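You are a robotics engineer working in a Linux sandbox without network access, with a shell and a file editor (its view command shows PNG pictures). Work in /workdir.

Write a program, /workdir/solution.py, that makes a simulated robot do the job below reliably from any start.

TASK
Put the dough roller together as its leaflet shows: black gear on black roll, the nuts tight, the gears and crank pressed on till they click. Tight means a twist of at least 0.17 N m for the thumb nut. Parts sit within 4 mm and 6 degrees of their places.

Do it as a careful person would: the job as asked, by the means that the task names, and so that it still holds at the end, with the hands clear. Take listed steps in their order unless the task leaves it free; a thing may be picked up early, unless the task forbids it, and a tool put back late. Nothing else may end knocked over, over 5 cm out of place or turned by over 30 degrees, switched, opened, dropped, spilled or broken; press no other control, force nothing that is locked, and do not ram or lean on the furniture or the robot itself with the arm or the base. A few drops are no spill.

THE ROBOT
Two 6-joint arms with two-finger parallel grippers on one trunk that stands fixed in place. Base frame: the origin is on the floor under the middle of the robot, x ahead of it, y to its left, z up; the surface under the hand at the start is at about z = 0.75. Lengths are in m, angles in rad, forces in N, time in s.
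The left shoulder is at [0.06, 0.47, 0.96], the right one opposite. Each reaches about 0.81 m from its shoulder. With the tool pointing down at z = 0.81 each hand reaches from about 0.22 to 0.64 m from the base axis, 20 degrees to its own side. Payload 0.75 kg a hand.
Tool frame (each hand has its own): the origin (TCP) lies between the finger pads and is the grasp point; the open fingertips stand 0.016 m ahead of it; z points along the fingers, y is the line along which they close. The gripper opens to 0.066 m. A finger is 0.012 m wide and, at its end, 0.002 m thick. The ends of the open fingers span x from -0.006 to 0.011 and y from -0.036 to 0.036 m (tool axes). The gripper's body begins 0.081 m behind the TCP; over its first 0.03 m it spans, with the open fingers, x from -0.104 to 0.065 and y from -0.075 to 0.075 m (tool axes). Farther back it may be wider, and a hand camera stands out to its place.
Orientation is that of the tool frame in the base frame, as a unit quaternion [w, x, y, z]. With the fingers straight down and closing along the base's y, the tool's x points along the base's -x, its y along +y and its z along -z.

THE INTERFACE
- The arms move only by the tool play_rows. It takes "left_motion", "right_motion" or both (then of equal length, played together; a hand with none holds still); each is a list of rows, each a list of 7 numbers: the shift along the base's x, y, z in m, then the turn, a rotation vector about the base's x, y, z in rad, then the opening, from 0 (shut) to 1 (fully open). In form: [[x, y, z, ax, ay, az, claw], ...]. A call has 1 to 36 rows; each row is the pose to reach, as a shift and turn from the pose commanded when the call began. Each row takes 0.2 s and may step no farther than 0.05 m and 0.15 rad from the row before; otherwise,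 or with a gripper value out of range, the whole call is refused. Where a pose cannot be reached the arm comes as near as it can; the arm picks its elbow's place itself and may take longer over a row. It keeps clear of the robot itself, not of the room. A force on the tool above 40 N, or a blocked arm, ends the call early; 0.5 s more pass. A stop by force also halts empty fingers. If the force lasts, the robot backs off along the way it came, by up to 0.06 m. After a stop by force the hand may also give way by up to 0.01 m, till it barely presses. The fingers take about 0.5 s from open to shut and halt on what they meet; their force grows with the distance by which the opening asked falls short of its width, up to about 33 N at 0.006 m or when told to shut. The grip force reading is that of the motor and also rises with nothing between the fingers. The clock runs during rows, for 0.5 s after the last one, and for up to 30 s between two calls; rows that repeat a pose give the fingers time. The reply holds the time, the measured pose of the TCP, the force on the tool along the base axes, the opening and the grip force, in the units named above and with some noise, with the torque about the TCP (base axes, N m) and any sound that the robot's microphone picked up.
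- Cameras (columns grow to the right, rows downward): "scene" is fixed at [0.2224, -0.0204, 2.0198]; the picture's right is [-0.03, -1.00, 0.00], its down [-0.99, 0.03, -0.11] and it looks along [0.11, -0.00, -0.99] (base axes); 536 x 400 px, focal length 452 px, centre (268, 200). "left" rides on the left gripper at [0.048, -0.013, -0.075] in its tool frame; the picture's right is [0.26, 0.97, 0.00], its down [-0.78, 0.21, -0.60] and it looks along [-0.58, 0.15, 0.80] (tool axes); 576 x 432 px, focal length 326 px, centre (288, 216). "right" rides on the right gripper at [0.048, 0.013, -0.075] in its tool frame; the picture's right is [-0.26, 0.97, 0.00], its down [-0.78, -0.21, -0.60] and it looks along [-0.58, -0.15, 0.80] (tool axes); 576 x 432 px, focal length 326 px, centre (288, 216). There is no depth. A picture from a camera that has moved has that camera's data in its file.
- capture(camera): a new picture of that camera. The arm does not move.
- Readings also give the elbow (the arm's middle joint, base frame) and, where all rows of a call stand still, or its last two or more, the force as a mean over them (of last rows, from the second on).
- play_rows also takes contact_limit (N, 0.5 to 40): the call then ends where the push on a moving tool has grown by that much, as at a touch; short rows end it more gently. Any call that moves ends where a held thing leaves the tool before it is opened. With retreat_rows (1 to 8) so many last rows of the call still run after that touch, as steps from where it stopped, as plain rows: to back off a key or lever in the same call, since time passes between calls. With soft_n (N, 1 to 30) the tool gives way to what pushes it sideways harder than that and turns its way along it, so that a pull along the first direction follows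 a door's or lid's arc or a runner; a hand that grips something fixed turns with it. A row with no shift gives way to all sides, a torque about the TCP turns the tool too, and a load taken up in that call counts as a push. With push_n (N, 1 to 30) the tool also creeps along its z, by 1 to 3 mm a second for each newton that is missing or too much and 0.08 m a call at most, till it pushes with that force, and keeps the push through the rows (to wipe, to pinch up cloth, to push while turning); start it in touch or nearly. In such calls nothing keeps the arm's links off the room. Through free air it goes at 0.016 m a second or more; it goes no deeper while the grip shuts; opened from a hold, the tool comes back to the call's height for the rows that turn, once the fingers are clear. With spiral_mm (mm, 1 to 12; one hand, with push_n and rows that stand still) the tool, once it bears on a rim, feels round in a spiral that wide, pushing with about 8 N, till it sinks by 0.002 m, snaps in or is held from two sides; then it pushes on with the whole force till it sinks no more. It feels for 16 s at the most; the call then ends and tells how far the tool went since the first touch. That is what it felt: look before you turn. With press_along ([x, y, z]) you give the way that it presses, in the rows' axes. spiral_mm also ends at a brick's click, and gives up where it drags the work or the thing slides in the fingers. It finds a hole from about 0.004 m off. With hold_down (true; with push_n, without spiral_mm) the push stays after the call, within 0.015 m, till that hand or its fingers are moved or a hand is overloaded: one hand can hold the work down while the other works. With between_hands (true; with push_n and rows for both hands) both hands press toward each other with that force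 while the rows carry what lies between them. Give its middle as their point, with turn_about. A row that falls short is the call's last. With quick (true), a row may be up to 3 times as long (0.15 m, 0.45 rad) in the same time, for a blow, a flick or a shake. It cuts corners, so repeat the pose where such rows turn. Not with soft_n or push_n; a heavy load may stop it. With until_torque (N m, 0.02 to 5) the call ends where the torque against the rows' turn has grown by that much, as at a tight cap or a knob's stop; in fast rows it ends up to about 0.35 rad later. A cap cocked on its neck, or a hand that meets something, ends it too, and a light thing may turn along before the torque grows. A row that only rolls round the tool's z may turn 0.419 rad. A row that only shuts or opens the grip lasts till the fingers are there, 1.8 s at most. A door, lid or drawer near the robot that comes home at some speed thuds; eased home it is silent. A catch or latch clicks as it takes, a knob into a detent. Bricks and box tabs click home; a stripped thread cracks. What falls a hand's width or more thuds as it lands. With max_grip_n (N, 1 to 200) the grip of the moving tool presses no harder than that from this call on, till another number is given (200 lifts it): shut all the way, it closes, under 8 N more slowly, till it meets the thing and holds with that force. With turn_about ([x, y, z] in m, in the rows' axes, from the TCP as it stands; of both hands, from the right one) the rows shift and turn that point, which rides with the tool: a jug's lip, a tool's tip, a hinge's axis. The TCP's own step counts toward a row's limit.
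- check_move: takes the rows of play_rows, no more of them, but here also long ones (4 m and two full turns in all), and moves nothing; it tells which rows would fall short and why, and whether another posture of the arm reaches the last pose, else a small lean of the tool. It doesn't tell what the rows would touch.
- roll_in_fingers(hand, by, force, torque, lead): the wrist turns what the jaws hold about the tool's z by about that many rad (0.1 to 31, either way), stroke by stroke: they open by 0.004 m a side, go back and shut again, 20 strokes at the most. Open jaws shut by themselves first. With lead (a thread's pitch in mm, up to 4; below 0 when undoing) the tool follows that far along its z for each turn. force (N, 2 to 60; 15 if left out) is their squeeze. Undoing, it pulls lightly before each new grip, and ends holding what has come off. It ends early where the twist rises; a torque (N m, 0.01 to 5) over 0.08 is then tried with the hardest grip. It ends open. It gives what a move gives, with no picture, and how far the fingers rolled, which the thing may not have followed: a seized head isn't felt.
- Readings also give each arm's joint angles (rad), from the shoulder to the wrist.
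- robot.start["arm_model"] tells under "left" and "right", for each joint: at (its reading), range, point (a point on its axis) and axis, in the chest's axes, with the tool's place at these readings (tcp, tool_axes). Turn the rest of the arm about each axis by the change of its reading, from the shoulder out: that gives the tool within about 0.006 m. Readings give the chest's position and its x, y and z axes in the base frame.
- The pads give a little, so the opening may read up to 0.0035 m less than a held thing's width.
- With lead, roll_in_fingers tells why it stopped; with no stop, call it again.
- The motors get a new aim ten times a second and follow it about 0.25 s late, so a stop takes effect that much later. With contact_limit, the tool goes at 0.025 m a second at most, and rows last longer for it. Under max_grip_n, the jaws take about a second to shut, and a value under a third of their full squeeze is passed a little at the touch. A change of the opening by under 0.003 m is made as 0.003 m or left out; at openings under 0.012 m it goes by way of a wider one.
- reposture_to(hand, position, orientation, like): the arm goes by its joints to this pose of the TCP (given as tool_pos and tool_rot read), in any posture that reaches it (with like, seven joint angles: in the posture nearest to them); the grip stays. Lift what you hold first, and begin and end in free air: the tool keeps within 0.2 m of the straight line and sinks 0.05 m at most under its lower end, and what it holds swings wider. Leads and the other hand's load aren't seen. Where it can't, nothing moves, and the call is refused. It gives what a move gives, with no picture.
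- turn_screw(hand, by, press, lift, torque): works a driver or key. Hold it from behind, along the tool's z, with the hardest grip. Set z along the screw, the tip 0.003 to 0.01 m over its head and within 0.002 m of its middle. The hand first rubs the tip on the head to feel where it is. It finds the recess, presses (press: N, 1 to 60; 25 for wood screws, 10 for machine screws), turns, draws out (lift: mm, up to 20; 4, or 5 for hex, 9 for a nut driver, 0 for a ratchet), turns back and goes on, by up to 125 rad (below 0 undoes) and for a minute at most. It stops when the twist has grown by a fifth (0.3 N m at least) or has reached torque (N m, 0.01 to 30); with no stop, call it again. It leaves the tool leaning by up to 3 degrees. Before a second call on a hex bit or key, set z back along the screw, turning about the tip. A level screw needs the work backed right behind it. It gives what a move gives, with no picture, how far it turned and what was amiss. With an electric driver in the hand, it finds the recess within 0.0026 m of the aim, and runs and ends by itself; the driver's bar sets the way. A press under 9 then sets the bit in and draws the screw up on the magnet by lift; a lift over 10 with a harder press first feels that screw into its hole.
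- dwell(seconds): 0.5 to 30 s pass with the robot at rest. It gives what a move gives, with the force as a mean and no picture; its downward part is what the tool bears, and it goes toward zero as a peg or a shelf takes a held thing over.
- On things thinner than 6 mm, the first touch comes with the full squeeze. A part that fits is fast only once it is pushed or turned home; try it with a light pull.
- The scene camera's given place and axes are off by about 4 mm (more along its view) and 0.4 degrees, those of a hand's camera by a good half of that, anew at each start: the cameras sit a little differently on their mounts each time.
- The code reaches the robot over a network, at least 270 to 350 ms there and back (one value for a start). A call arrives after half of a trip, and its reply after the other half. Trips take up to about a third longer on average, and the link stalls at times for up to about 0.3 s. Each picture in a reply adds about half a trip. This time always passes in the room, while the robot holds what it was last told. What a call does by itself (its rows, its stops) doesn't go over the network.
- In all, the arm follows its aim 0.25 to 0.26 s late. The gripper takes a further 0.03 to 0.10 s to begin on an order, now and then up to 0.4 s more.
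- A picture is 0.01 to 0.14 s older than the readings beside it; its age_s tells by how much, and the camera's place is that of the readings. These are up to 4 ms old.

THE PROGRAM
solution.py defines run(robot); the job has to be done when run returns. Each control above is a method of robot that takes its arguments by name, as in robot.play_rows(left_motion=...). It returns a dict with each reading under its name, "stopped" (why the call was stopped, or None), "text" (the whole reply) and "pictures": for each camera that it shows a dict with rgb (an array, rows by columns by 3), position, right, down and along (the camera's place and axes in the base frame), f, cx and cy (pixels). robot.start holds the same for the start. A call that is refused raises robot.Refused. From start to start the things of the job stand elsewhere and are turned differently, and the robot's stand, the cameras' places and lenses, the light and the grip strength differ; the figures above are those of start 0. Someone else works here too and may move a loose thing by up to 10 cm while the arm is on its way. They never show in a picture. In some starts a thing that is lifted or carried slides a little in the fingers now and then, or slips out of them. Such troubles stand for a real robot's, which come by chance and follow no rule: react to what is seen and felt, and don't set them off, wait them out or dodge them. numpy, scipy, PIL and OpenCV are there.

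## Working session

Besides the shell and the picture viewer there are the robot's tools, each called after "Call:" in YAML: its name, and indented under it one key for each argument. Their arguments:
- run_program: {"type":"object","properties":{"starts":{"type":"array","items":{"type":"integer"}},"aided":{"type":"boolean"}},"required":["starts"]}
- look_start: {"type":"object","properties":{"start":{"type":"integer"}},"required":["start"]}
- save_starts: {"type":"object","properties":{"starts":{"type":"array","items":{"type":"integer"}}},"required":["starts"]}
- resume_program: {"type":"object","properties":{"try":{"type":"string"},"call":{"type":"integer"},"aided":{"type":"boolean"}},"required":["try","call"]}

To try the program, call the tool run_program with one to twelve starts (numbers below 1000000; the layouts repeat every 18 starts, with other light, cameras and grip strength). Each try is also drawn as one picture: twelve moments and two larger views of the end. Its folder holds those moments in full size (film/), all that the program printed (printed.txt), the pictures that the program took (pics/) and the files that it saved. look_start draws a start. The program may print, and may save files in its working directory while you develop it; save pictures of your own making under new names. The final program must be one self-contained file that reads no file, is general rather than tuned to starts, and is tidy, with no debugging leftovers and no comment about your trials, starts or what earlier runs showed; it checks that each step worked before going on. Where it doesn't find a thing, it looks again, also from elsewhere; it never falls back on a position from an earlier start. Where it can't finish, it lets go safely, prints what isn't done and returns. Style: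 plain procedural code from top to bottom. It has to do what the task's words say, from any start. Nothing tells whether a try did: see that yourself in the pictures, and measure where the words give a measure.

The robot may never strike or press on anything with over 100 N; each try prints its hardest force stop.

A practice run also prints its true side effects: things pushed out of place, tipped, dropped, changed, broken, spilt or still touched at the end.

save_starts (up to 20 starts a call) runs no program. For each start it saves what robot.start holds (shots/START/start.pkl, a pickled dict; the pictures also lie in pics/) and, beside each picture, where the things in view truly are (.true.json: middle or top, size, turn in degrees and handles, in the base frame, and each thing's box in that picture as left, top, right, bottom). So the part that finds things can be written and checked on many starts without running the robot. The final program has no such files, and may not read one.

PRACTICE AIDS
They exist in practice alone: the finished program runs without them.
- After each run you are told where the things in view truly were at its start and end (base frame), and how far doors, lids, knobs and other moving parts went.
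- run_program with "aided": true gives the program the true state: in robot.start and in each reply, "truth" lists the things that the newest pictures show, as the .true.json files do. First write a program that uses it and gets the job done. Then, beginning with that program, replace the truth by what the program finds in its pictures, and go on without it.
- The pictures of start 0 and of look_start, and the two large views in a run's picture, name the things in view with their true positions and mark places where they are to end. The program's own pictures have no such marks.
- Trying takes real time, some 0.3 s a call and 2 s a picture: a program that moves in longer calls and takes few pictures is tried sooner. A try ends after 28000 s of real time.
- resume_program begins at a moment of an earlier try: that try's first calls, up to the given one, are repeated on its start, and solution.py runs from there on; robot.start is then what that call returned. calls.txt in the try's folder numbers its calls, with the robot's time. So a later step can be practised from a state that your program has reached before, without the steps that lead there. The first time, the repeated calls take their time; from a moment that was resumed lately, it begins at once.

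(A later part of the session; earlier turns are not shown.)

View /workdir/runs/036_start1025/film.png

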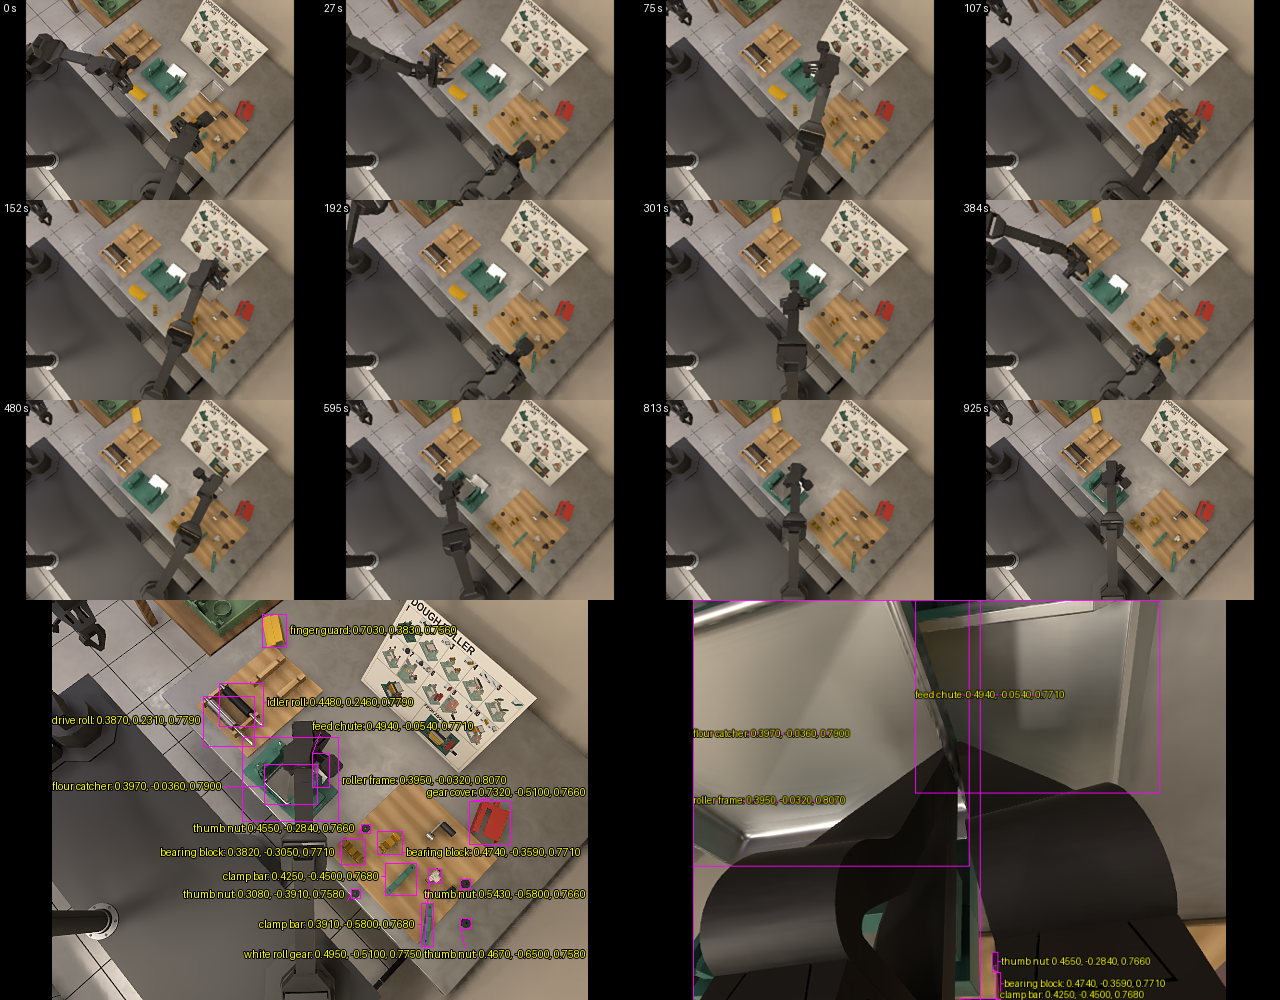

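```bash
cd /workdir && head -45 runs/036_start1025/trace.txt | grep -v "line_up\|  frame " | cut -c1-200; cat dev/lib.py; cat src/72_planning.py
```

```text
[63 192s cpu9 p24] stock cover 0.8 at [ 733. -506.  762.] up [ 1.   -0.   -0.01] err [ 1.  4. -4.] tilt 90
[63 192s cpu12 p24] stock guard 0.8 at [353. -10. 750.] up [ 0.   -0.89  0.46] err [-3.  2. -2.] tilt 64
[63 192s cpu14 p24] stock block 0.68 at [ 473. -357.  771.] up [ 0. -0.  1.] err [-1.  2. -0.] tilt 0
[63 192s cpu14 p24] stock block 0.63 at [ 355. -160.  762.] up [-0.   -0.01  1.  ] err [-2.  1. -1.] tilt 0
[63 192s cpu16 p24] stock bar 0.68 at [ 392. -578.  767.] up [-0.02  0.    1.  ] err [ 1.  2. -1.] tilt 0
[63 192s cpu16 p24] stock bar 0.65 at [ 425. -448.  767.] up [0.02 0.01 1.  ] err [-0.  2. -1.] tilt 0
[63 192s cpu17 p24] stock idler roll 0.65 at [445. 248. 777.] up [-0.01 -0.67  0.75] err [-3.  2. -2.] tilt 90
[63 192s cpu19 p24] stock drive roll 0.68 at [383. 232. 777.] up [-0.    0.38  0.92] err [-4.  1. -2.] tilt 90
[63 192s cpu20 p24] stock black gear 0.69 at [ 496. -568.  774.] up [ 0.01 -0.    1.  ]
[63 192s cpu21 p24] stock white gear 0.69 at [ 495. -507.  774.] up [-0.01 -0.02  1.  ] err [ 0.  3. -1.] tilt 90
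[63 192s cpu23 p24] stock crank 0.63 at [ 596. -438.  767.] up [ 0.02  1.   -0.03]
[63 192s cpu27 p24] stock nut 0.75 at [ 469. -648.  758.] up [-0.02 -0.08  1.  ] err [ 2.  2. -0.] tilt 0
[63 192s cpu27 p24] stock nut 0.72 at [ 544. -577.  766.] up [-0.04  0.03  1.  ] err [ 1.  3. -0.] tilt 0
[63 192s cpu27 p24] stock nut 0.66 at [ 454. -282.  766.] up [0.04 0.04 1.  ] err [-1.  2.  0.] tilt 0
[63 192s cpu27 p24] stock nut 0.58 at [ 307. -390.  758.] up [-0.06 -0.03  1.  ] err [-1.  1.  0.] tilt 0
[63 192s cpu29 p24] stock tray 0.74 at [ 677. -303.  764.] up [-0.01  0.1   0.99] err [ 1.  2. -2.] tilt 6
[63 192s cpu33 p24] stock chute 0.75 at [615. -81. 772.] up [-0.   -0.85  0.52] err [-3.  4.  1.] tilt 60
[68 236s cpu34 p26] inspect guard 0.8 at [354. -11. 752.] up [ 0.01 -0.89  0.45] err [-2.  1. -0.] tilt 64
[71 248s cpu35 p27]   sight 0.89 84 [-1.63  1.07 -1.17]
[73 250s cpu35 p28]   sight 0.89 86 [-1.39  0.18 -1.38]
[75 255s cpu35 p28]   at grasp [1.38 0.32 1.66] low
[76 256s cpu35 p28]   grip 56.1 of 58.0
[78 259s cpu35 p29]   held 0.81 0.83 [72] 1 [-0.14  0.52 -0.51 -0.1   0.19  0.47] [-0.2   0.58 -0.29 -0.33  0.37  0.64] 56.1
[81 270s cpu36 p30]   held 0.77 0.79 [73] 1 [-0.39  0.5  -0.22 -0.09 -0.03  0.34] [-0.09  0.57  0.06 -0.43 -0.45  0.56] 56.1
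[83 276s cpu36 p30]   down 0.003 [ 2.23 -0.37  8.21]
[91 294s cpu37 p32] inspect block 0.73 at [ 356. -160.  763.] up [-0.01  0.01  1.  ] err [-1.  1. -0.] tilt 0
[93 301s cpu38 p33]   sight 0.77 425 [ 0.01 -0.29 -0.18]
[95 304s cpu38 p34]   sight 0.7 433 [ 0.19 -0.33  0.2 ]
[99 311s cpu38 p34]   at grasp [-0.25 -0.34 -0.25] 
[100 313s cpu38 p34]   grip 22.6 of 23.0
[102 316s cpu38 p35]   held 0.63 0.65 [398] 1 [ 0.11 -0.11 -0.19 -0.18 -0.1   0.07] [ 0.11 -0.01 -0.22 -0.49 -0.13  0.05] 22.6
[104 322s cpu38 p36]   held 0.67 0.67 [397] 1 [ 0.17 -0.26 -0.31  0.17  0.03 -0.09] [ 0.15 -0.34 -0.27  0.41  0.01 -0.08] 22.6
[106 327s cpu38 p36]   down 0.003 [1.16 0.76 3.31]
[119 356s cpu41 p38]   grip 24.9 of 24.8
[120 357s cpu41 p38]   grip 24.9 of 24.8
[120 357s cpu41 p38]   drag [-132.43   25.      0.     -0.      0.01    3.98] [0. 0. 0.] [[2.9, -2.6, -0.3], [1.0, 1.7, 4.2]]
[121 361s cpu41 p38]   drag [-90.94  16.19   0.    -0.     0.01   2.07] [-6.12  0.37  0.  ] [[9.2, -6.3, 0.0], [9.5, 3.2, -0.7]]
[122 364s cpu41 p38]   drag [-44.96   7.64   0.    -0.     0.01   1.  ] [-8.71  0.54  0.  ] [[10.9, -6.4, 0.8], [10.6, 5.5, -0.3]]
[123 368s cpu41 p38]   drag [-2.18  0.31  0.   -0.    0.01 -0.05] [-10.46   0.79   0.  ] [[11.1, -7.1, -0.6], [10.0, 1.2, -0.6]]
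[144 415s cpu43 p44] frame refit [0.6  0.69 0.61 0.7  0.63 0.62] [1.32 0.78 1.03 1.5  0.39 0.44] at [392. -31. 807.] up [ 0. -0.  1.] err [-3.  1. -0.] tilt 0
[149 431s cpu44 p46] inspect tray 0.64 at [ 677. -302.  765.] up [0.   0.11 0.99] err [ 1.  3. -1.] tilt 6
import sys,glob,time,pickle; sys.path.insert(0,'/workdir/dev')
for f in sorted(glob.glob('/workdir/src/*.py')): exec(compile(open(f).read(),f,'exec'))
from lg import load,grid
np.set_printoptions(precision=2,suppress=True,linewidth=170)
def show(view,items,sc=1,size=None,centre=None,others=(),cols=((255,0,255),(0,255,0),(0,200,255))):
    im=np.clip((view['image']/15.)**2-8,0,255);im=(255*(im/255)**0.8).astype(np.uint8)
    im[view['free']==0]=im[view['free']==0]*[1,0.8,0.8]
    if size is None: o=np.zeros(2);size=im.shape[1::-1]
    else:
        if centre is None: centre=project(view,apply(items[0][1],items[0][0]['middle']))[0]
        o=np.array(centre)-np.array(size)/2
    im=cv2.warpAffine(im,np.array([[sc,0,-o[0]*sc],[0,sc,-o[1]*sc]]),(int(size[0]*sc),int(size[1]*sc)),flags=cv2.INTER_CUBIC)
    for it in items:
        sh,T=it[:2];idx=edges_in_view(view,sh,T,[t for t in others if t['T'] is not T])[0]
        if len(idx)==0: continue
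        for p in (project(view,apply(T,sh['edge'][idx]))[0]-o)*sc: cv2.circle(im,tuple(int(x) for x in np.round(p*16)),int(8+3*min(sc,2)),cols[it[2] if len(it)>2 else 0],-1,cv2.LINE_AA,4)
    return im
def views11(n):
    L=load(f'/workdir/runs/011_start{n}/log.pkl');CASTS.clear();THINGS.clear();set_up_arms(L[0]['start']);return L
def view_of(l):
    take_readings(l['read']);return make_view(l['cam'],l['pic'])
def calibrated(n):
    L=views11(n);c,s,T=pickle.load(open(f'/workdir/dev/cal{n}.pkl','rb'));SCENE_CALIBRATION[:]=s
    for h in c: ARMS[h]['calibration'],ARMS[h]['mount']=c[h]
    V=[view_of(l) for l in L[1:]]
    for v,l in zip(V,L[1:]): v['tag']=l['tag'];v['l']=l
    return V,T
def rect(V,T,lo,hi,z,sc=2,step=20):
    # best-view mosaic on plane z of frame T (mm); picture right=+x, up=+y
    a=np.arange(lo[0],hi[0],1/sc);b=np.arange(hi[1],lo[1],-1/sc)
    P=apply(T,np.insert(np.stack(np.meshgrid(a,b),-1),2,z,axis=2)*MM);best=np.zeros(P.shape[:2]);out=np.zeros(P.shape,np.uint8)
    for v in V:
        uv,d=project(v,P);r=v['T'][:3,3]-P;w=in_sight(v,P)*v['f']/norm(r)*unit(r)[...,2]**4
        im=pixels(v['image'],uv);out[w>best]=im[w>best];best=np.maximum(best,w)
    out=(255*(np.clip((out/15.)**2-8,0,255)/255)**0.8).astype(np.uint8)
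    for x in np.arange(np.ceil(lo[0]/step)*step,hi[0],step):
        for y in np.arange(np.ceil(lo[1]/step)*step,hi[1],step): cv2.circle(out,(int((x-lo[0])*sc),int((hi[1]-y)*sc)),1,(255,0,255),-1)
        if x%(2*step)==0: cv2.putText(out,f'{x:.0f}',(int((x-lo[0])*sc)-10,out.shape[0]-3),0,0.35,(0,0,255),1,cv2.LINE_AA)
    for y in np.arange(np.ceil(lo[1]/step)*step,hi[1],step):
        if y%(2*step)==0: cv2.putText(out,f'{y:.0f}',(1,int((hi[1]-y)*sc)+4),0,0.35,(0,0,255),1,cv2.LINE_AA)
    return out
def flat(x,y,yaw=-90,z=0.75): return pose((x,y,z),turn(EZ*np.radians(yaw)))
from sn import stream
def enter_state(l):
    s=l['state'];SCENE_CALIBRATION[:]=s['scene'];TABLE.update(s['table']);CASTS.clear();CASTS.update(s['casts']);THINGS.clear()
    for t in s['things']: THINGS.append(dict(t,shape=KINDS[t['name']],views=[]))
    for h,a in s['arms'].items():
        ARMS[h]=dict(a);ARMS[h]['held']=next((t for t,k in zip(THINGS,s['held'][h]) if k),None)
    for step,k in zip(STEPS,s.get('steps',[])): step['thing']=None if k is None else THINGS[k]
    for step,k in zip(STEPS,s.get('done',[])): step['done']=k
def view_at(l):
    enter_state(l);return make_view(l['cam'],dict(l['pic'],rgb=cv2.imdecode(l['pic']['rgb'],1)))
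def note(*a): print(*a) if LOUD[0] else None
LOUD=[1]
def snap(*a): pass
def truth_error(*a): return ''


# ---------------------------------------------------------------- planning who carries a part, and by way of where

HANDS = ('left', 'right')
STAND_OFF = 0.045
HOP_COST = 3.0
STANDS = {'drive roll': (), 'idler roll': (), 'white gear': (EX, -EX, EZ), 'black gear': (EX, -EX, EZ), 'block': (EZ, EX, EY), 'nut': (EZ, EX),
          'bar': (EZ, EX), 'cover': (EZ, EX, -EX), 'guard': KINDS['guard']['rests'][:1], 'chute': KINDS['chute']['rests'][:2]}
# An overturned part is set down askew, with one of these directions up, and falls from there into a pose in which it stands.
TOPPLES = {'guard': unit([(0.35, -0.25, 0.9), (-0.35, -0.25, 0.9), (0, -0.87, -0.5)]), 'bar': unit([(0.77, 0, -0.64)])}


def backed(tool, distance):
    return shifted(tool, -distance * tool[:3, 2])


def posture_cost(q):
    """Postures are poor with the elbow stretched, the wrist straight or a joint near its end."""
    ends = np.minimum(q - LOW, HIGH - q)[..., 3:].min(-1)
    cost = (12 * np.maximum(0.9 - q[..., 2], 0) ** 2 + 10 * np.maximum(0.6 - np.abs(q[..., 4]), 0) ** 2 + 20 * np.maximum(0.35 - ends, 0) ** 2
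            + 100 * np.maximum(q[..., 1] - HIGH[1] + 0.12, 0) ** 2 + 0.3 * (np.abs(q[..., 3]) > 1.9))
    return np.where((q[..., 2] > 0.45) & (np.abs(q[..., 4]) > 0.22) & (ends > 0.1), cost, np.inf)


def lean_cost(tools, way):
    return 0.8 * (1 - tools[..., :3, 2] @ unit(way))


def stance(arm, tool, grasp, way, cloud, stand_off=STAND_OFF, caution=1):
    """The cost and posture of holding a part that comes or leaves along the way, with room for the open hand to come and go."""
    tools = np.array([tool, backed(tool, stand_off / 3), backed(tool, stand_off), shifted(tool, -way / 2), shifted(tool, -way)])
    gap = hand_room(tools[:1], grasp['opening'], cloud, 0.006)[0]
    if gap < 0.0008:
        return np.inf, None
    qs = postures(arm, tools)
    costs = np.where(np.abs(qs - qs[0]).max((0, 2)) < 0.8, posture_cost(qs[0]), np.inf)
    costs[~((qs[..., 2] > 0.38) & (qs[..., 4] * np.sign(qs[0, :, 4]) > 0.15)).all(0)] = np.inf
    for k in np.argsort(costs):
        if costs[k] < np.inf and arm_room(arm, qs[:, k], True).min() > 0.008:
            gap = min(gap, hand_room(tools[1:3], grasp['opening'], cloud, 0.006).min(), hand_room(tools[[0, 3, 4]], grasp['width'], cloud, 0.006).min())
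            if gap > 0.0008:
                return lean_cost(tool, way) + caution * (costs[k] + 0.08 * max(5 - gap / MM, 0) ** 2), qs[0, k]
    return np.inf, None


def site(places, way, grasps, extra=0.0, caution=1):
    """Some poses of a part, with a first, hopeful cost for each hand, grasp and twin. With caution, awkward holds cost more."""
    places, tools = np.reshape(places, (-1, 4, 4)), np.array([grasp['tools'] for grasp in grasps])
    costs = np.full((len(places), 2) + tools.shape[:2], np.inf, np.float32)
    corners = np.c_[hand_points(0.013)[[0, 1, 2, 3, 4, 5, 6, 7] + list(range(48, 84))], np.ones(44)]
    for k, T in enumerate(places):
        placed = T @ tools
        fits = (placed[..., 2, :] @ corners.T).min(-1) > TABLE_Z - 0.003
        for h, hand in enumerate(HANDS):
            near = fits & (norm(placed[..., :3, :] @ (0, 0, -0.2, 1) - ARMS[hand]['shoulder']) < 0.603)
            if near.any():
                costs[k, h][near] = caution * posture_cost(postures(ARMS[hand], placed[near])).min(1) + lean_cost(placed[near], way)
    extra = np.zeros(len(places)) + extra
    costs += extra[:, None, None, None]
    return dict(places=places, way=way, extra=extra, costs=costs, least=costs.min(3), known={}, stand_off=STAND_OFF, caution=caution, surcharge=0)


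def free_spots(radius, cloud, keep_out):
    """Flat, free spots for a thing of this size: some near each arm and some that both may reach. Also how tight each is."""
    cells = MAP[::3, ::3].reshape(-1, 3).astype(float)
    ring = cells[:, None] + np.c_[circle(radius + 0.004, sides=8), np.zeros(8)]
    floors = floor_under(ring)
    cells[:, 2] = floors[:, 0]
    freedom = np.minimum(cKDTree(np.vstack([cloud, keep_out])[:, :2]).query(cells[:, :2])[0] - radius, room_gap(cells + 0.1 * EZ) - radius)
    good = (np.ptp(floors, axis=1) == 0) & (cells[:, 2] < BOARD_Z + 0.001) & on_table(cells, radius + 0.012) & (freedom > 0.006)
    good &= room_gap(ring + 0.02 * EZ).min(1) > 0.004
    cells, tightness = cells[good], np.maximum(1 - freedom[good] / 0.05, 0)
    left, right = (norm(cells - ARMS[hand]['shoulder'] * (1, 1, 0) - cells * EZ) for hand in HANDS)
    chosen = []
    for distance, count in ((np.abs(left - 0.45), 3), (np.abs(right - 0.45), 3), (np.maximum(left, right), 4), (left + right + np.maximum(left - 0.57, 0) * 3, 2),
                            (left + right + np.maximum(right - 0.57, 0) * 3, 2)):
        merits = -distance - 0.08 * tightness ** 2
        for _ in range(count if len(cells) else 0):
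            for k in chosen:
                merits[norm(cells - cells[k]) < 0.05] = -np.inf
            chosen += [merits.argmax()] * int(merits.max() > -np.inf)
    return cells[chosen], tightness[chosen]


def staging(shape, grasps, cloud, keep_out=np.zeros((0, 3)), ups=None):
    """Poses in which a part may be put down for a while: those in which it stands firmly, or with the given directions up."""
    places, extra = [], []
    for up in STANDS.get(shape['name'], shape['rests']) if ups is None else ups:
        corners = (shape['corners'] - shape['middle']) @ upright_turn(up).T
        turning = shape['round_about'] is None or abs(up @ shape['round_about']) < 0.9
        yaws = turns(2, np.radians(np.arange(0, 180 if shape['twofold'] and up[2] > 0.9 else 360, 30 if turning else 360)))
        for spot, tightness in zip(*free_spots(norm(corners[:, :2]).max(), cloud, keep_out)):
            for R in yaws @ upright_turn(up):
                places.append(pose(spot - corners[:, 2].min() * EZ - R @ shape['middle'], R))
                extra.append(0.3 * tightness)
    return site(places, -0.04 * EZ, grasps, np.array(extra), 3)


def settle(where, k, h, g, grasps, cloud):
    """Checks the best twin of a hopeful entry in full. Returns the cost, the tool's pose and the posture once it has stood the check."""
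    twin = where['costs'][k, h, g].argmin()
    if (k, h, g, twin) in where['known']:
        return where['known'][k, h, g, twin]
    tool = where['places'][k] @ grasps[g]['tools'][twin]
    cost, q = stance(ARMS[HANDS[h]], tool, grasps[g], where['way'], nearby(cloud, tool[None, :3, 3], 0.27), where['stand_off'], where['caution'])
    where['known'][k, h, g, twin] = dict(tool=tool, q=q, T=tool @ inv(grasps[g]['tools'][0]), arm=ARMS[HANDS[h]], grasp=grasps[g], place=k)
    where['costs'][k, h, g, twin] = cost + where['extra'][k]
    where['least'][k, h, g] = where['costs'][k, h, g].min()
    return None


def cheapest_way(start, between, goal, grasps, cloud):
    """The cheapest chain of holds from the start to the goal, through up to three places between. Returns its cost and its holds."""
    own = np.array([grasp['cost'] for grasp in grasps], np.float32)
    for _ in range(3000):
        onward, resting = [goal['least'].min(0, initial=np.inf) + goal['surcharge'] + own], []
        for _ in range(3 if between and len(between['places']) else 0):
            resting.append((between['least'] + onward[-1]).min((1, 2)))
            onward.append((between['least'] + resting[-1][:, None, None]).min(0) + own + HOP_COST)
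        totals = start['least'].min(0) + np.array(onward)
        hops, h, g = np.unravel_index(totals.argmin(), totals.shape)
        if totals.min() == np.inf:
            break
        entries = [(start, start['least'][:, h, g].argmin(), h, g)]
        for level in range(hops - 1, -1, -1):
            k = (between['least'][:, h, g] + resting[level]).argmin()
            entries.append((between, k, h, g))
            h, g = np.unravel_index((between['least'][k] + onward[level]).argmin(), onward[level].shape)
            entries.append((between, k, h, g))
        entries.append((goal, goal['least'][:, h, g].argmin(), h, g))
        holds = [settle(*entry, grasps, cloud) for entry in entries]
        if all(holds):
            return totals.min(), holds
    return np.inf, None


def is_along_stud(grasp):
    return grasp['tools'][0][2, 2] < -0.99


def seat_site(thing, steps, grasps):
    """Some seats for one kind of part as a goal. The crank may go on turned about its shaft.
    A nut that is held askew can only be set on its stud, to be taken anew from above."""
    step, places = steps[0], frame_pose() @ np.array([step['T'] for step in steps])
    way = frame_pose()[:3, :3] @ step['way']
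    if step['name'] == 'crank':
        angles = np.radians(np.arange(-120, 121, 15))
        return site(places @ poses(np.zeros(3), turns(0, angles)), way * (step['entry'] + 0.015), grasps, 0.5 * np.abs(angles))
    goal = site(places, way * (step['entry'] + 0.015), grasps)
    goal['surcharge'] = np.where([grasp['firm'] for grasp in grasps], 0, np.inf)
    if step['name'] == 'guard':
        goal['stand_off'] = 0.2 * STAND_OFF
    if step['name'] == 'nut':
        goal['surcharge'] = np.where([is_along_stud(grasp) for grasp in grasps], 0, np.inf if thing.get('started') else HOP_COST - 0.5)
    return goal


def plan(thing, steps, ignored=()):
    """The first carry toward one of some seats: the holds at its start and end, and the step if the end is that step's seat."""
    grasps, cloud = grasps_of(thing['shape']), obstacles(thing, *ignored)
    start, goal = site(thing['T'], way_out(thing), grasps), seat_site(thing, steps, grasps)
    cost, holds = cheapest_way(start, None, goal, grasps, cloud)
    if cost > HOP_COST + 1.5 and not thing.get('started'):
        cost, holds = cheapest_way(start, staging(thing['shape'], grasps, cloud), goal, grasps, cloud)
    if not holds:
        return dict(cost=np.inf)
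    return dict(cost=cost, start=holds[0], end=holds[1], step=steps[holds[1]['place'] % len(steps)] if len(holds) == 2 else None)


def way_out(thing):
    """The way along which a part came to where it is: back along it the part comes free. A started part is only eased."""
    way = thing.get('way', -0.045 * EZ)
    return unit(way) * (1e-4 if thing['shape']['name'] in FASTENED else 0.011) if thing.get('started') else way
```

```bash
cd /workdir && sed -n '/^\[1[3-9][0-9] /,/^\[4[0-9][0-9] /p' runs/036_start1022/trace.txt | grep -v "line_up\|  frame " | cut -c1-250 | head -90
```

```text
[133 380s cpu49 p40] inspect tray 0.69 at [ 470. -338.  768.] up [-0.02  0.01  1.  ] err [-6. -6.  1.] tilt 0
[133 380s cpu51 p40] PLAN tray 1.2 right [-12.   60.5  12. ] [ 0.    0.09 -1.  ] [-0.09  0.   -1.  ] [0. 0.]
[135 385s cpu51 p41]   sight 0.81 150 [ 1.36  1.59 -0.7 ]
[137 388s cpu51 p42]   sight 0.78 111 [1.28 1.57 0.42]
[143 399s cpu51 p42]   at grasp [ 0.52 -0.25  0.18] 
[144 400s cpu51 p42]   grip 2.1 of 4.2
[157 434s cpu53 p48]   second look 0.61 0.62 [449 405 438] [0.57 0.77 0.58] [ 6.26  1.14  2.47  0.44 -0.71 -0.18] [ 6.44  1.3   2.32  0.34 -0.82 -0.25] at [ 389. -124.  859.] up [0.01 0.01 1.  ] err [-3. -8.  1.] tilt 1
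[157 434s cpu54 p48] SETBACK the tray has turned too far in the fingers
[161 450s cpu54 p49]   down 0.003 [ 2.89 -1.92 11.7 ]
[168 468s cpu55 p51] inspect tray 0.66 at [ 643. -643.  767.] up [-0.01  0.06  1.  ] err [-10.  -9.   4.] tilt 4
[168 468s cpu55 p51] PLAN tray 1.2 right [-12.   60.5  12. ] [ 0.02 -0.02 -1.  ] [-0.09  0.   -1.  ] [0. 0.]
[170 475s cpu55 p52]   sight 0.55 177 [-0.02 -0.12  0.7 ]
[172 477s cpu56 p53]   sight 0.54 113 [-0.21 -0.25  0.43]
[175 484s cpu56 p53]   at grasp [ 0.48 -0.7   0.24] 
[176 485s cpu56 p53]   grip 2.1 of 4.2
[190 521s cpu58 p59]   second look 0.61 0.62 [386 480 429] [0.75 0.61 0.57] [ 6.16  1.18 -0.26  0.32 -0.39  0.6 ] [ 6.89  1.41 -0.82  0.28 -0.68  0.64] at [ 390. -125.  856.] up [0.01 0.01 1.  ] err [-2. -9. -0.] tilt 0
[190 521s cpu58 p59] SETBACK the tray has turned too far in the fingers
[195 539s cpu58 p60]   down 0.003 [ 3.71 -1.83 10.86]
[202 551s cpu59 p62] inspect tray 0.6 at [ 645. -641.  769.] up [0.01 0.09 1.  ] err [-9. -7.  6.] tilt 4
[202 551s cpu60 p62] PLAN tray 1.2 right [-12.   60.5  12. ] [ 0.01  0.01 -1.  ] [-0.09  0.   -1.  ] [0. 0.]
[204 556s cpu60 p63]   sight 0.61 141 [ 0.06 -2.6   0.15]
[206 559s cpu60 p64]   sight 0.56 111 [ 0.55 -1.11  0.08]
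[209 565s cpu60 p64]   at grasp [-0.14 -0.54  0.3 ] 
[210 566s cpu60 p64]   grip 2.1 of 4.2
[224 602s cpu62 p70]   second look 0.61 0.62 [437 430 470] [0.63 0.6  0.67] [ 4.    2.34 -6.56  0.49  2.7   0.08] [ 4.24  2.44 -6.66  0.38  2.22  0.05] at [ 390. -122.  850.] up [-0.05  0.02  1.  ] err [ -1. -10.  -0.] tilt 4
[224 602s cpu62 p70] SETBACK the tray has turned too far in the fingers
[230 622s cpu63 p71]   down 0.003 [ 4.46 -1.83 13.11]
[237 634s cpu63 p73] inspect tray 0.57 at [ 641. -646.  764.] up [0.01 0.05 1.  ] err [-11.  -9.   1.] tilt 4
[239 642s cpu64 p74] inspect tray 0.58 at [ 643. -646.  765.] up [0.02 0.03 1.  ] err [-9. -9.  2.] tilt 4
[239 642s cpu65 p74] PLAN tray 1.2 right [-12.   60.5  12. ] [ 0.04 -0.04 -1.  ] [-0.09  0.   -1.  ] [0. 0.]
[241 651s cpu65 p75]   sight 0.58 157 [-0.35  1.76  1.85]
[243 654s cpu65 p76]   sight 0.56 117 [0.16 2.26 1.18]
[245 658s cpu65 p76]   at grasp [ 0.6  -0.41  0.62] 
[246 660s cpu65 p76]   grip 2.1 of 4.2
[260 697s cpu67 p82]   second look 0.66 0.66 [384 500 401] [0.74 0.64 0.71] [ 1.77  1.97 -0.55 -0.49  3.97  0.07] [ 1.74  1.94 -0.42 -0.53  4.    0.11] at [ 390. -120.  856.] up [-0.07 -0.    1.  ] err [-1. -8.  2.] tilt 5
[260 697s cpu67 p82] SETBACK the tray has turned too far in the fingers
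[265 715s cpu68 p83]   down 0.003 [ 3.33 -2.47 11.74]
[272 730s cpu68 p85] inspect tray 0.59 at [ 644. -642.  768.] up [-0.01 -0.05  1.  ] err [-12.  -8.   5.] tilt 4
[274 734s cpu69 p86] inspect tray 0.57 at [ 644. -640.  769.] up [-0.   -0.06  1.  ] err [-12.  -6.   6.] tilt 4
[274 734s cpu70 p86] PLAN tray 1.2 right [-12.   60.5  12. ] [ 0.03 -0.01 -1.  ] [-0.09  0.   -1.  ] [0. 0.]
[276 740s cpu70 p87]   sight 0.57 130 [ 1.93 -1.91 -1.82]
[278 743s cpu70 p88]   sight 0.36 117 [ 0.39 -0.27 -1.6 ]
[283 752s cpu70 p88]   at grasp [ 0.4   0.33 -0.39] 
[284 754s cpu70 p88]   grip 2.1 of 4.2
[298 788s cpu72 p94]   second look 0.65 0.67 [434 378 481] [0.6  0.81 0.62] [ 4.75  1.34 -5.12  0.64  2.88  0.47] [ 4.84  1.42 -5.33  0.11  2.67  0.31] at [ 390. -122.  851.] up [-0.05  0.02  1.  ] err [ -2. -10.  -1.] tilt 3
[298 788s cpu72 p94] SETBACK the tray has turned too far in the fingers
[304 808s cpu73 p95]   down 0.003 [ 6.24 -1.62 15.34]
[311 819s cpu74 p97] inspect tray 0.61 at [ 643. -647.  765.] up [0.01 0.03 1.  ] err [-11. -11.   2.] tilt 4
[311 819s cpu74 p97] PLAN tray 1.2 right [-12.   60.5  12. ] [ 0.04 -0.04 -1.  ] [-0.09  0.   -1.  ] [0. 0.]
[313 822s cpu74 p98]   sight 0.52 152 [0.45 2.   0.84]
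[315 825s cpu74 p99]   sight 0.54 118 [ 0.03  2.42 -1.44]
[319 833s cpu74 p99]   at grasp [ 0.52 -0.45  0.7 ] 
[320 834s cpu74 p99]   grip 2.1 of 4.2
[335 878s cpu76 p105]   second look 0.66 0.66 [425 380 440] [0.64 0.82 0.62] [ 6.97  1.77  1.45 -0.11  2.57 -0.22] [ 7.03  1.8   1.44 -0.12  2.52 -0.2 ] at [ 390. -126.  858.] up [-0.05  0.    1.  ] err [ -2. -11.  -1.] tilt 4
[335 878s cpu77 p105] SETBACK the tray has turned too far in the fingers
[340 897s cpu77 p106]   down 0.003 [ 4.05 -1.71 10.42]
[348 917s cpu78 p108] inspect tray 0.62 at [ 642. -643.  768.] up [-0.    0.05  1.  ] err [-12.  -7.   5.] tilt 4
[348 917s cpu78 p108] PLAN tray 1.2 right [-12.   60.5  12. ] [ 0.03 -0.02 -1.  ] [-0.09  0.   -1.  ] [0. 0.]
[350 925s cpu79 p109]   sight 0.57 137 [ 0.66 -1.33 -1.24]
[352 927s cpu79 p110]   sight 0.55 112 [ 1.69 -0.64 -0.96]
[354 932s cpu79 p110]   at grasp [-0.77  0.17  0.46] 
[355 933s cpu79 p110]   grip 2.1 of 4.2
[371 984s cpu81 p116]   second look 0.59 0.64 [452 438 434] [0.63 0.53 0.68] [ 7.77  1.    0.37 -0.33 -3.57  0.39] [ 8.95  1.89 -0.7  -0.07 -3.63  0.48] at [ 387. -125.  857.] up [ 0.06 -0.01  1.  ] err [-3. -8. -1.] tilt 3
[399 1036s cpu82 p118]   feel (0.7 0.2 75.6) (0.8 0.3 71.7) (0.8 0.1 69.0) (0.8 0.1 64.3) (0.2 0.6 59.4) (-0.4 1.2 57.4) (-0.4 1.8 53.9) (-0.0 0.7 49.7) (-0.3 1.0 48.3) (0.4 0.1 43.5) (-0.7 0.9 39.7) (-0.3 0.7 36.7) (-0.6 1.2 33.3) (0.3 0.5 31.1) (0.
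[400 1036s cpu82 p119]   entry tray 0 -1.4 seen (-0.8 2.4 -1.4) of 3.0
```

```bash
cd /workdir && sed -n '/^\[15[0-9][0-9] /,$p' runs/036_start1022/trace.txt | grep -v "line_up\|  frame \|pushing" | cut -c1-230 | head -150
```

```text
[1500 3217s cpu157 p317]   press 0 left -0.4 F [-0.6, -0.3, -0.6] T [-0.01, -0.08, -0.04] w 0.0182 g 33.2 [-0.03 -0.23 -0.18 -0.03  0.05 -0.31]
[1501 3219s cpu157 p317]   press 0 left -3.1 F [-1.9, -0.5, -0.3] T [-0.06, -0.03, -0.03] w 0.0182 g 32.6 [-0.39 -0.07  0.    0.1   0.11 -0.18]
[1502 3221s cpu157 p317]   press 0 left -5.3 F [-1.2, -2.2, 0.2] T [-0.01, -0.05, 0.1] w 0.0182 g 32.9 [ 0.25 -0.13 -0.61  0.07 -0.14 -0.24]
[1503 3223s cpu157 p317]   press 0 left -5.4 F [-2.7, -3.3, -0.7] T [-0.05, -0.15, 0.01] w 0.0182 g 33.0 [ 0.62 -0.   -0.56  0.07 -0.19 -0.05]
[1504 3225s cpu157 p317]   press 4 left -5.8 F [-1.1, -7.8, 0.4] T [0.1, 0.04, 0.21] w 0.0182 g 32.5 [ 0.79 -0.09 -0.13 -0.03 -0.07 -0.08]
[1505 3226s cpu158 p317]   press 8 left -6.8 F [1.3, -9.7, -0.2] T [0.27, 0.07, 0.38] w 0.0185 g 32.8 [ 0.85 -0.3  -0.66 -0.18 -0.02 -0.27]
[1506 3228s cpu158 p317]   press 12 left -8.2 F [-1.7, -13.3, -1.2] T [0.27, -0.07, 0.41] w 0.0187 g 32.9 [ 0.58 -0.79 -0.56 -0.62  0.59 -0.6 ]
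[1507 3230s cpu158 p317]   press 12 left -8.7 F [-2.7, -13.5, -0.6] T [0.28, -0.1, 0.34] w 0.0187 g 33.3 [ 0.73 -0.8  -0.69 -0.68  0.46 -0.56]
[1508 3232s cpu158 p317]   press 16 left -10.6 F [-1.4, -18.4, -1.6] T [0.3, -0.04, 0.4] w 0.0192 g 32.8 [ 0.65 -1.06 -1.3  -0.8   1.05 -0.82]
[1509 3234s cpu158 p317] play_rows None heard: snap
[1509 3234s cpu158 p317]   press 16 left -11.2 F [0.3, -18.7, -0.7] T [0.4, 0.11, 0.44] w 0.019 g 33.1 [ 0.87 -1.3  -1.44 -1.02  1.1  -0.99]
[1513 3265s cpu158 p317] dwell None 
[1513 3265s cpu158 p317] STEP crank done
[1518 3279s cpu159 p319] inspect guard 0.78 at [567. 334. 755.] up [ 0.01 -0.95  0.3 ] err [ 7. -8. -1.] tilt 73
[1518 3279s cpu160 p319] PLAN guard inf
[1518 3279s cpu183 p319]   strokes 104 1.0 95 -1.7
[1518 3279s cpu184 p319] PUSH guard left drag [61.2  72.22  0.    0.    0.    0.  ] [ 0.54  0.09 -0.84] [-14.09 -10.51  39.58]
[1529 3334s cpu185 p321] inspect guard 0.73 at [627. 408. 752.] up [ 0.01 -0.9   0.43] err [ 6. -8. -0.] tilt 64
[1529 3334s cpu185 p321] PLAN guard 3.1 left [-20.   11.5  27.4] [-0.    0.08 -1.  ] [ 0.94  0.   -0.34] [  0.  -46.1]
[1531 3344s cpu185 p322]   sight 0.79 209 [0.29 0.04 0.84]
[1533 3346s cpu185 p323]   sight 0.7 249 [ 0.48  0.17 -0.54]
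[1538 3356s cpu185 p323]   at grasp [-0.25 -0.88 -0.53] low
[1539 3357s cpu185 p323]   grip 58.5 of 60.8
[1541 3360s cpu185 p324]   held 0.69 0.76 [151] 1 [-0.04  0.77  0.77 -0.04  0.02 -0.34] [-0.01  0.78  0.21  1.79 -0.11 -0.44] 58.0
[1543 3367s cpu185 p325]   held 0.75 0.76 [149] 1 [-0.03 -0.27  0.58  0.12 -0.1   0.12] [-0.04 -0.28  0.41  0.61 -0.19  0.19] 58.0
[1545 3370s cpu185 p326]   held 0.73 0.74 [149] 1 [-0.02 -0.27  0.65  0.13 -0.12  0.12] [-0.02 -0.3   0.46  0.63 -0.21  0.2 ] 58.0
[1555 3387s cpu186 p327]   held 0.31 0.74 [150] 11 [ 0.19  0.68 -0.94 -0.05  0.03 -0.22] [ -1.58   0.99  -5.34   4.21 -12.73  -2.1 ] 57.7
[1555 3387s cpu186 p327]   SLID 16.7
[1555 3387s cpu186 p327] SETBACK out of reach
[1558 3399s cpu186 p328]   held 0.64 0.76 [122] 11 [-0.18 -0.04  0.23 -0.2   0.17  1.05] [ 0.    0.06 -0.31  2.34  0.11  1.79] 56.4
[1560 3404s cpu187 p328]   down 0.003 [ 0.15 -2.32  4.67]
[1567 3416s cpu187 p330] inspect guard 0.77 at [507.  43. 752.] up [-0.   -0.9   0.44] err [ 1. -8.  0.] tilt 64
[1567 3416s cpu188 p330] PLAN guard 11.1 left [ 0.    7.35 27.65] [-0.   -0.22 -0.98] [ 0.22 -0.   -0.98] None
[1569 3423s cpu188 p331]   sight 0.84 152 [ 2.11 -0.51 -2.62]
[1571 3425s cpu188 p332]   sight 0.81 152 [ 1.72 -0.37 -1.08]
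[1574 3432s cpu188 p332]   at grasp [ 1.39 -0.22  1.55] low
[1575 3434s cpu188 p332]   grip 56.2 of 58.0
[1577 3437s cpu188 p333]   held 0.8 0.76 [129] 1 [-0.09 -0.21  0.23  0.14  0.09 -0.06] [-1.02 -0.47 -0.65 -1.17  1.49 -0.69] 56.2
[1579 3441s cpu188 p334]   held 0.78 0.71 [129] 1 [-0.38 -0.21  0.34  0.19  0.08  0.08] [-1.61  0.01  0.06 -1.9  -0.1   0.16] 56.2
[1581 3446s cpu188 p334]   down 0.003 [-0.29 -0.41  2.66]
[1588 3459s cpu189 p336] inspect guard 0.73 at [507.  44. 752.] up [ 0.   -0.89  0.45] err [ 2. -7.  0.] tilt 64
[1588 3459s cpu189 p336] PLAN guard 3.3 left [-20.   11.5  27.4] [ 0.08 -0.   -1.  ] [ 0.94  0.   -0.34] [  0.  -46.1]
[1590 3464s cpu189 p337]   sight 0.81 128 [-0.04  1.34 -3.24]
[1592 3467s cpu189 p338]   sight 0.84 128 [-0.21  1.71 -3.05]
[1598 3478s cpu189 p338]   lower [-0.16 -0.7   2.54]
[1599 3481s cpu190 p338]   lower [ 1.8  -2.95  3.97]
[1600 3483s cpu190 p338]   at grasp [ 1.89 -2.85  3.01] low
[1601 3485s cpu190 p338]   grip 58.5 of 60.8
[1603 3488s cpu190 p339]   held 0.62 0.76 [115] 1 [ 0.7  -0.28 -1.59 -0.56  0.12  0.27] [ 0.31 -0.26 -0.76 -1.98  0.15  0.38] 57.7
[1604 3494s cpu190 p339] REFUSED reposture_to it found no way there; nothing moved [1.172768958475236, 0.6946367418590647, 0.0, 0.8924799123421174, 1.2186657990790133, -0.3190120875853641, 0.9699122811556814] [1.04 0.72 0.86 0.8  
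[1607 3500s cpu190 p340]   held 0.71 0.6 [115] 1 [-0.23  0.25  0.87  0.12 -0.06  0.35] [-0.04  0.92 -3.75 -0.68  4.29  1.45] 57.7
[1612 3508s cpu190 p341]   held 0.7 0.72 [115] 1 [-0.17  0.21  0.87  0.08 -0.12  0.32] [-0.02  0.25  0.79  0.21 -0.55  0.48] 57.7
[1622 3525s cpu190 p342]   held 0.21 0.8 [117] 11 [-0.22  0.2   1.1  -0.01 -0.06  0.01] [ 0.72 -0.6  -6.72 -4.75 11.95 -1.17] 57.2
[1622 3525s cpu190 p342]   SLID 19.5
[1622 3525s cpu191 p342] SETBACK out of reach
[1624 3533s cpu191 p342] REFUSED reposture_to it found no way there; nothing moved [0.9584080736953468, 0.6556021164019712, 0.0, 0.9599488809671337, 0.7102273798033615, 0.27034665441117833, 0.5577197253063167] [ 1.12  0.7   0.96  
[1627 3540s cpu191 p343]   held 0.71 0.81 [112] 11 [ 0.37 -0.31  0.63  0.32  0.51 -0.07] [-0.92 -0.62  0.37 -0.36  2.09 -0.4 ] 57.2
[1629 3545s cpu191 p343]   down 0.003 [1.63 0.07 3.97]
[1636 3558s cpu192 p345] inspect guard 0.79 at [506.  47. 752.] up [-0.01 -0.9   0.44] err [ 2. -7.  0.] tilt 64
[1636 3558s cpu193 p345] PLAN guard 11.2 left [ 0.    7.35 27.65] [-0.   -0.22 -0.98] [ 0.22 -0.   -0.98] None
[1638 3562s cpu193 p346]   sight 0.83 148 [ 0.38  0.07 -2.42]
[1640 3565s cpu193 p347]   sight 0.67 147 [-1.94  0.26  2.78]
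[1644 3573s cpu193 p347]   at grasp [-0.29 -1.28 -1.7 ] low
[1645 3574s cpu193 p347]   grip 0.0 of 58.0
[1648 3580s cpu193 p347] SETBACK the fingers missed the guard
[1652 3586s cpu194 p349] inspect guard 0.81 at [509.  59. 751.] up [-0.01 -0.9   0.44] err [ 2. -8. -1.] tilt 64
[1652 3586s cpu194 p349] PLAN guard 11.4 left [ 0.    7.35 27.65] [-0.   -0.22 -0.98] [ 0.22 -0.   -0.98] None
[1654 3590s cpu194 p350]   sight 0.82 150 [ 0.46  0.02 -2.34]
[1656 3593s cpu194 p351]   sight 0.82 151 [ 0.26 -0.05 -2.09]
[1658 3598s cpu194 p351]   lower [ 0.38 -1.17  2.79]
[1659 3600s cpu194 p351]   lower [ 1.4  -1.24  2.75]
[1660 3602s cpu194 p351]   at grasp [ 1.74 -1.68  2.64] low
[1661 3603s cpu194 p351]   grip 55.9 of 58.0
[1663 3606s cpu195 p352]   held 0.79 0.79 [127] 1 [ 0.13 -0.24 -0.46 -0.01  0.16 -0.07] [-0.75 -0.48 -1.11 -1.24  1.38 -0.55] 55.9
[1665 3611s cpu195 p353]   held 0.76 0.72 [127] 1 [-0.18 -0.24 -0.25  0.09  0.11  0.09] [-1.53 -0.07 -0.4  -1.94  0.02  0.17] 55.9
[1667 3616s cpu195 p353]   down 0.003 [ 0.33 -0.61  2.34]
[1674 3630s cpu196 p355] inspect guard 0.73 at [507.  44. 753.] up [ 0.   -0.9   0.44] err [ 1. -7.  1.] tilt 64
[1674 3630s cpu196 p355] PLAN guard 3.4 left [-20.   11.5  27.4] [ 0.08  0.   -1.  ] [ 0.94  0.   -0.34] [  0.  -46.1]
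[1676 3636s cpu196 p356]   sight 0.81 128 [ 0.11  1.27 -2.76]
[1678 3638s cpu196 p357]   sight 0.83 127 [ 0.24  1.61 -3.06]
[1685 3651s cpu196 p357]   lower [ 0.31 -0.19  2.63]
[1686 3654s cpu196 p357]   lower [ 1.94 -1.85  4.12]
[1687 3656s cpu196 p357]   at grasp [ 1.92 -1.55  3.02] low
[1688 3657s cpu196 p357]   grip 58.2 of 60.8
[1690 3660s cpu196 p358]   held 0.63 0.77 [114] 1 [ 0.49 -0.28 -1.67 -0.52  0.08  0.19] [ 0.24 -0.26 -0.72 -2.04 -0.04  0.34] 57.7
[1691 3666s cpu196 p358] REFUSED reposture_to it found no way there; nothing moved [1.1667652384856877, 0.6971488024607351, 0.0, 0.8852577043093248, 1.2009688296841536, -0.29019088306963187, 0.9899211965135851] [1.03 0.73 0.84 0.7
[1694 3672s cpu196 p359]   held 0.61 0.62 [114] 11 [ 0.39 -0.18 -0.31 -0.28 -0.1  -0.1 ] [ 1.47  0.22 -2.06 -2.21  0.91  0.72] 56.9
[1699 3680s cpu197 p360]   held 0.62 0.69 [112] 11 [ 0.45 -0.15 -0.4  -0.3  -0.08 -0.06] [ 0.82 -0.15  0.23 -1.94 -1.03  0.33] 56.9
[1699 3680s cpu197 p360]   SLID 3.3
[1706 3700s cpu197 p363]   held 0.46 0.68 [109] 11 [ 2.08 -0.11 -0.93 -0.01  0.46 -0.01] [ 1.06 -0.28 -1.9  -0.54  3.13 -0.47] 56.7
[1706 3700s cpu197 p363]   SLID 3.8
[1706 3700s cpu198 p363]   second look 0.43 0.73 [198 202] [0.29 0.74] [-2.82  3.29 -0.18 -1.79 -1.09  1.92] [-2.07  5.65 -0.18 -0.64 -1.54  2.38] at [ 353. -122.  891.] up [ 0.08 -0.03  1.  ] err [-3. -8.  1.] tilt 5
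[1707 3700s cpu198 p364]   held 0.69 0.71 [108] 1 [ 0.04 -0.02 -0.2  -0.09  0.18 -0.04] [-2.5   0.45  0.04 -3.03  1.05 -0.32] 56.7
[1710 3707s cpu199 p365]   held 0.32 0.74 [107] 11 [ 2.55  0.41  0.99 -0.01  0.22 -0.16] [-0.63 -0.69 -4.3  -3.02  9.34 -1.41] 56.7
[1710 3707s cpu199 p365]   SLID 14.9
[1717 3723s cpu199 p368]   held 0.69 0.57 [109] 1 [ 0.04 -0.03 -0.19 -0.15  0.06  0.04] [-1.28 -0.02  0.14 -1.37  0.71  0.03] 56.7
[1717 3723s cpu200 p368]   second look 0.7 0.7 [139 201] [0.88 0.79] [ 5.93 -2.64  2.25  0.42  0.09 -0.  ] [ 6.03 -2.61  2.28  0.46  0.05  0.01] at [ 349. -124.  874.] up [0.02 0.   1.  ] err [-1. -9.  0.] tilt 1
[1717 3723s cpu200 p368] SETBACK the guard has turned too far in the fingers
[1722 3736s cpu202 p369]   held 0.84 0.86 [108] 1 [-0.06 -0.07  0.1  -0.14 -0.05  0.22] [-0.37 -0.09  0.31 -0.45  0.04  0.33] 56.7
[1724 3742s cpu202 p369]   down 0.003 [ 0.48 -1.83  5.7 ]
[1731 3756s cpu203 p371] inspect guard 0.78 at [559.  41. 752.] up [ 0.01 -0.9   0.44] err [ 2. -9.  0.] tilt 64
[1731 3756s cpu203 p371] PLAN guard inf
[1731 3756s cpu235 p371]   strokes 500 3.2 69 -1.1
[1731 3756s cpu235 p371]   strokes 500 3.3 69 -1.1
[1731 3756s cpu235 p371]   strokes 500 3.3 69 -1.1
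[1731 3756s cpu236 p371]   strokes 500 3.5 69 -1.1
[1731 3756s cpu237 p371]   strokes 500 3.5 69 -1.1
[1731 3756s cpu237 p371]   strokes 500 3.5 69 -1.1
[1731 3756s cpu238 p371]   strokes 500 3.6 69 -1.1
[1731 3756s cpu239 p371]   strokes 500 3.7 69 -1.1
[1731 3756s cpu239 p371]   strokes 500 3.8 69 -1.1
[1731 3756s cpu239 p371]   strokes 500 3.8 69 -1.1
[1731 3756s cpu239 p371]   strokes 500 3.8 69 -1.1
[1731 3756s cpu239 p371] PUSH guard left  [-42.68 -14.02   0.     0.     0.    12.71] [ 0.41 -0.47 -0.78] [-60.66  28.79  81.48]
[1742 3817s cpu241 p373] inspect guard 0.72 at [520.  40. 752.] up [ 0.01 -0.9   0.43] err [ 0. -8.  0.] tilt 64
[1742 3817s cpu241 p373] PLAN guard 11.0 left [-20.     7.35  27.65] [ 0.18 -0.13 -0.98] [ 0.22 -0.   -0.98] None
[1744 3822s cpu241 p374]   sight 0.84 127 [ 1.6   1.85 -2.93]
[1746 3824s cpu241 p375]   sight 0.81 126 [ 1.83  1.75 -1.85]
[1749 3831s cpu241 p375]   lower [ 0.99 -0.96  2.59]
[1750 3833s cpu241 p375]   lower [ 1.25 -1.18  2.83]
[1751 3835s cpu241 p375]   at grasp [ 1.63 -1.55  2.33] low
[1752 3837s cpu241 p375]   grip 55.9 of 58.0
[1754 3840s cpu241 p376]   held 0.73 0.62 [105] 1 [ 1.02 -0.03  0.17 -0.06  0.08  0.47] [ 0.54 -0.54 -1.19 -1.75  1.8  -0.2 ] 55.9
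[1756 3843s cpu242 p377]   held 0.72 0.7 [105] 1 [ 0.98 -0.01  0.17 -0.03  0.11  0.53] [-0.09  0.25  0.08 -2.14 -0.28  0.82] 55.9
[1758 3848s cpu242 p377]   down 0.003 [-0.18 -0.72  2.32]
[1765 3859s cpu243 p379] inspect guard 0.76 at [506.  44. 752.] up [-0.   -0.9   0.44] err [ 1. -7. -0.] tilt 64
[1765 3859s cpu243 p379] PLAN guard 3.3 left [-20.   11.5  27.4] [ 0.08 -0.   -1.  ] [ 0.94  0.   -0.34] [  0.  -46.1]
[1767 3864s cpu243 p380]   sight 0.82 127 [ 0.49  1.41 -2.87]
[1769 3866s cpu243 p381]   sight 0.84 128 [ 0.4   1.64 -3.11]
[1773 3874s cpu243 p381]   lower [ 1.   -0.69  3.04]
[1774 3876s cpu243 p381]   lower [ 1.51 -0.94  2.83]
[1775 3878s cpu243 p381]   at grasp [ 1.31 -0.78  2.92] low
[1776 3880s cpu243 p381]   grip 58.0 of 60.8
[1778 3883s cpu243 p382]   held 0.65 0.76 [114] 1 [ 0.57 -0.28 -1.49 -0.51  0.08  0.16] [ 0.12 -0.31 -0.78 -1.84  0.27  0.15] 57.7
[1779 3889s cpu243 p382] REFUSED reposture_to it found no way there; nothing moved [1.1758810009186689, 0.6924353258383882, 0.0, 0.8950676756658753, 1.2258052432547457, -0.32373114631431427, 0.9616707358656694] [1.04 0.72 0.87 0.8
[1782 3896s cpu243 p383]   held 0.73 0.6 [115] 1 [-0.29  0.23  1.21  0.16 -0.16  0.25] [-0.08  0.83 -3.07 -0.42  3.8   1.33] 57.7
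[1784 3898s cpu243 p384]   held 0.71 0.63 [115] 1 [-0.26  0.22  1.19  0.17 -0.16  0.25] [ 0.4   0.53 -1.14  0.05  1.21  0.84] 57.7
[1788 3905s cpu244 p385]   held 0.26 0.77 [113] 11 [ 0.1   0.38  0.65 -0.09 -0.04 -0.04] [ 0.27 -0.53 -6.71 -4.82 10.93 -1.02] 57.2
[1788 3905s cpu244 p385]   SLID 18.1
[1795 3924s cpu244 p388]   held 0.76 0.66 [110] 1 [-0.3  -0.04  0.23 -0.2  -0.01  0.13] [-2.12  0.36 -1.26 -0.83  3.14  0.87] 57.2
[1795 3924s cpu245 p388]   second look 0.65 0.65 [177 147] [0.77 0.82] [ 4.29 -1.85  2.38  1.81 -1.29 -1.13] [ 4.44 -1.88  2.49  1.81 -1.31 -1.12] at [ 350. -123.  878.] up [0.04 0.03 1.  ] err [-1. -8.  1.] tilt 2
[1796 3924s cpu245 p389]   held 0.76 0.65 [110] 1 [-0.28 -0.03  0.21 -0.2  -0.02  0.13] [-2.07  0.32 -1.01 -0.85  2.92  0.81] 57.2
[1796 3924s cpu245 p389] SETBACK out of reach
[1801 3938s cpu247 p390]   held 0.78 0.79 [109] 1 [ 0.55 -0.36  0.78  0.35  0.36  0.01] [-0.95 -0.13  0.79 -0.83  0.5   0.4 ] 57.2
[1803 3944s cpu247 p390]   down 0.003 [ 0.02 -0.63  3.92]
[1810 3958s cpu248 p392] inspect guard 0.8 at [559.  47. 752.] up [ 0.   -0.9   0.44] err [ 1. -7. -0.] tilt 64
[1810 3958s cpu248 p392] PLAN guard inf
[1810 3958s cpu276 p392]   strokes 500 3.3 0 0.2
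[1810 3958s cpu276 p392] PUSH guard left  [-30.41   5.61   0.     0.    -0.     0.06] [ 0.55 -0.31 -0.77] [-12.05   8.3   72.33]
[1822 4019s cpu277 p394] inspect guard 0.73 at [535.  52. 752.] up [ 0.   -0.9   0.43] err [ 1. -7.  0.] tilt 64
```

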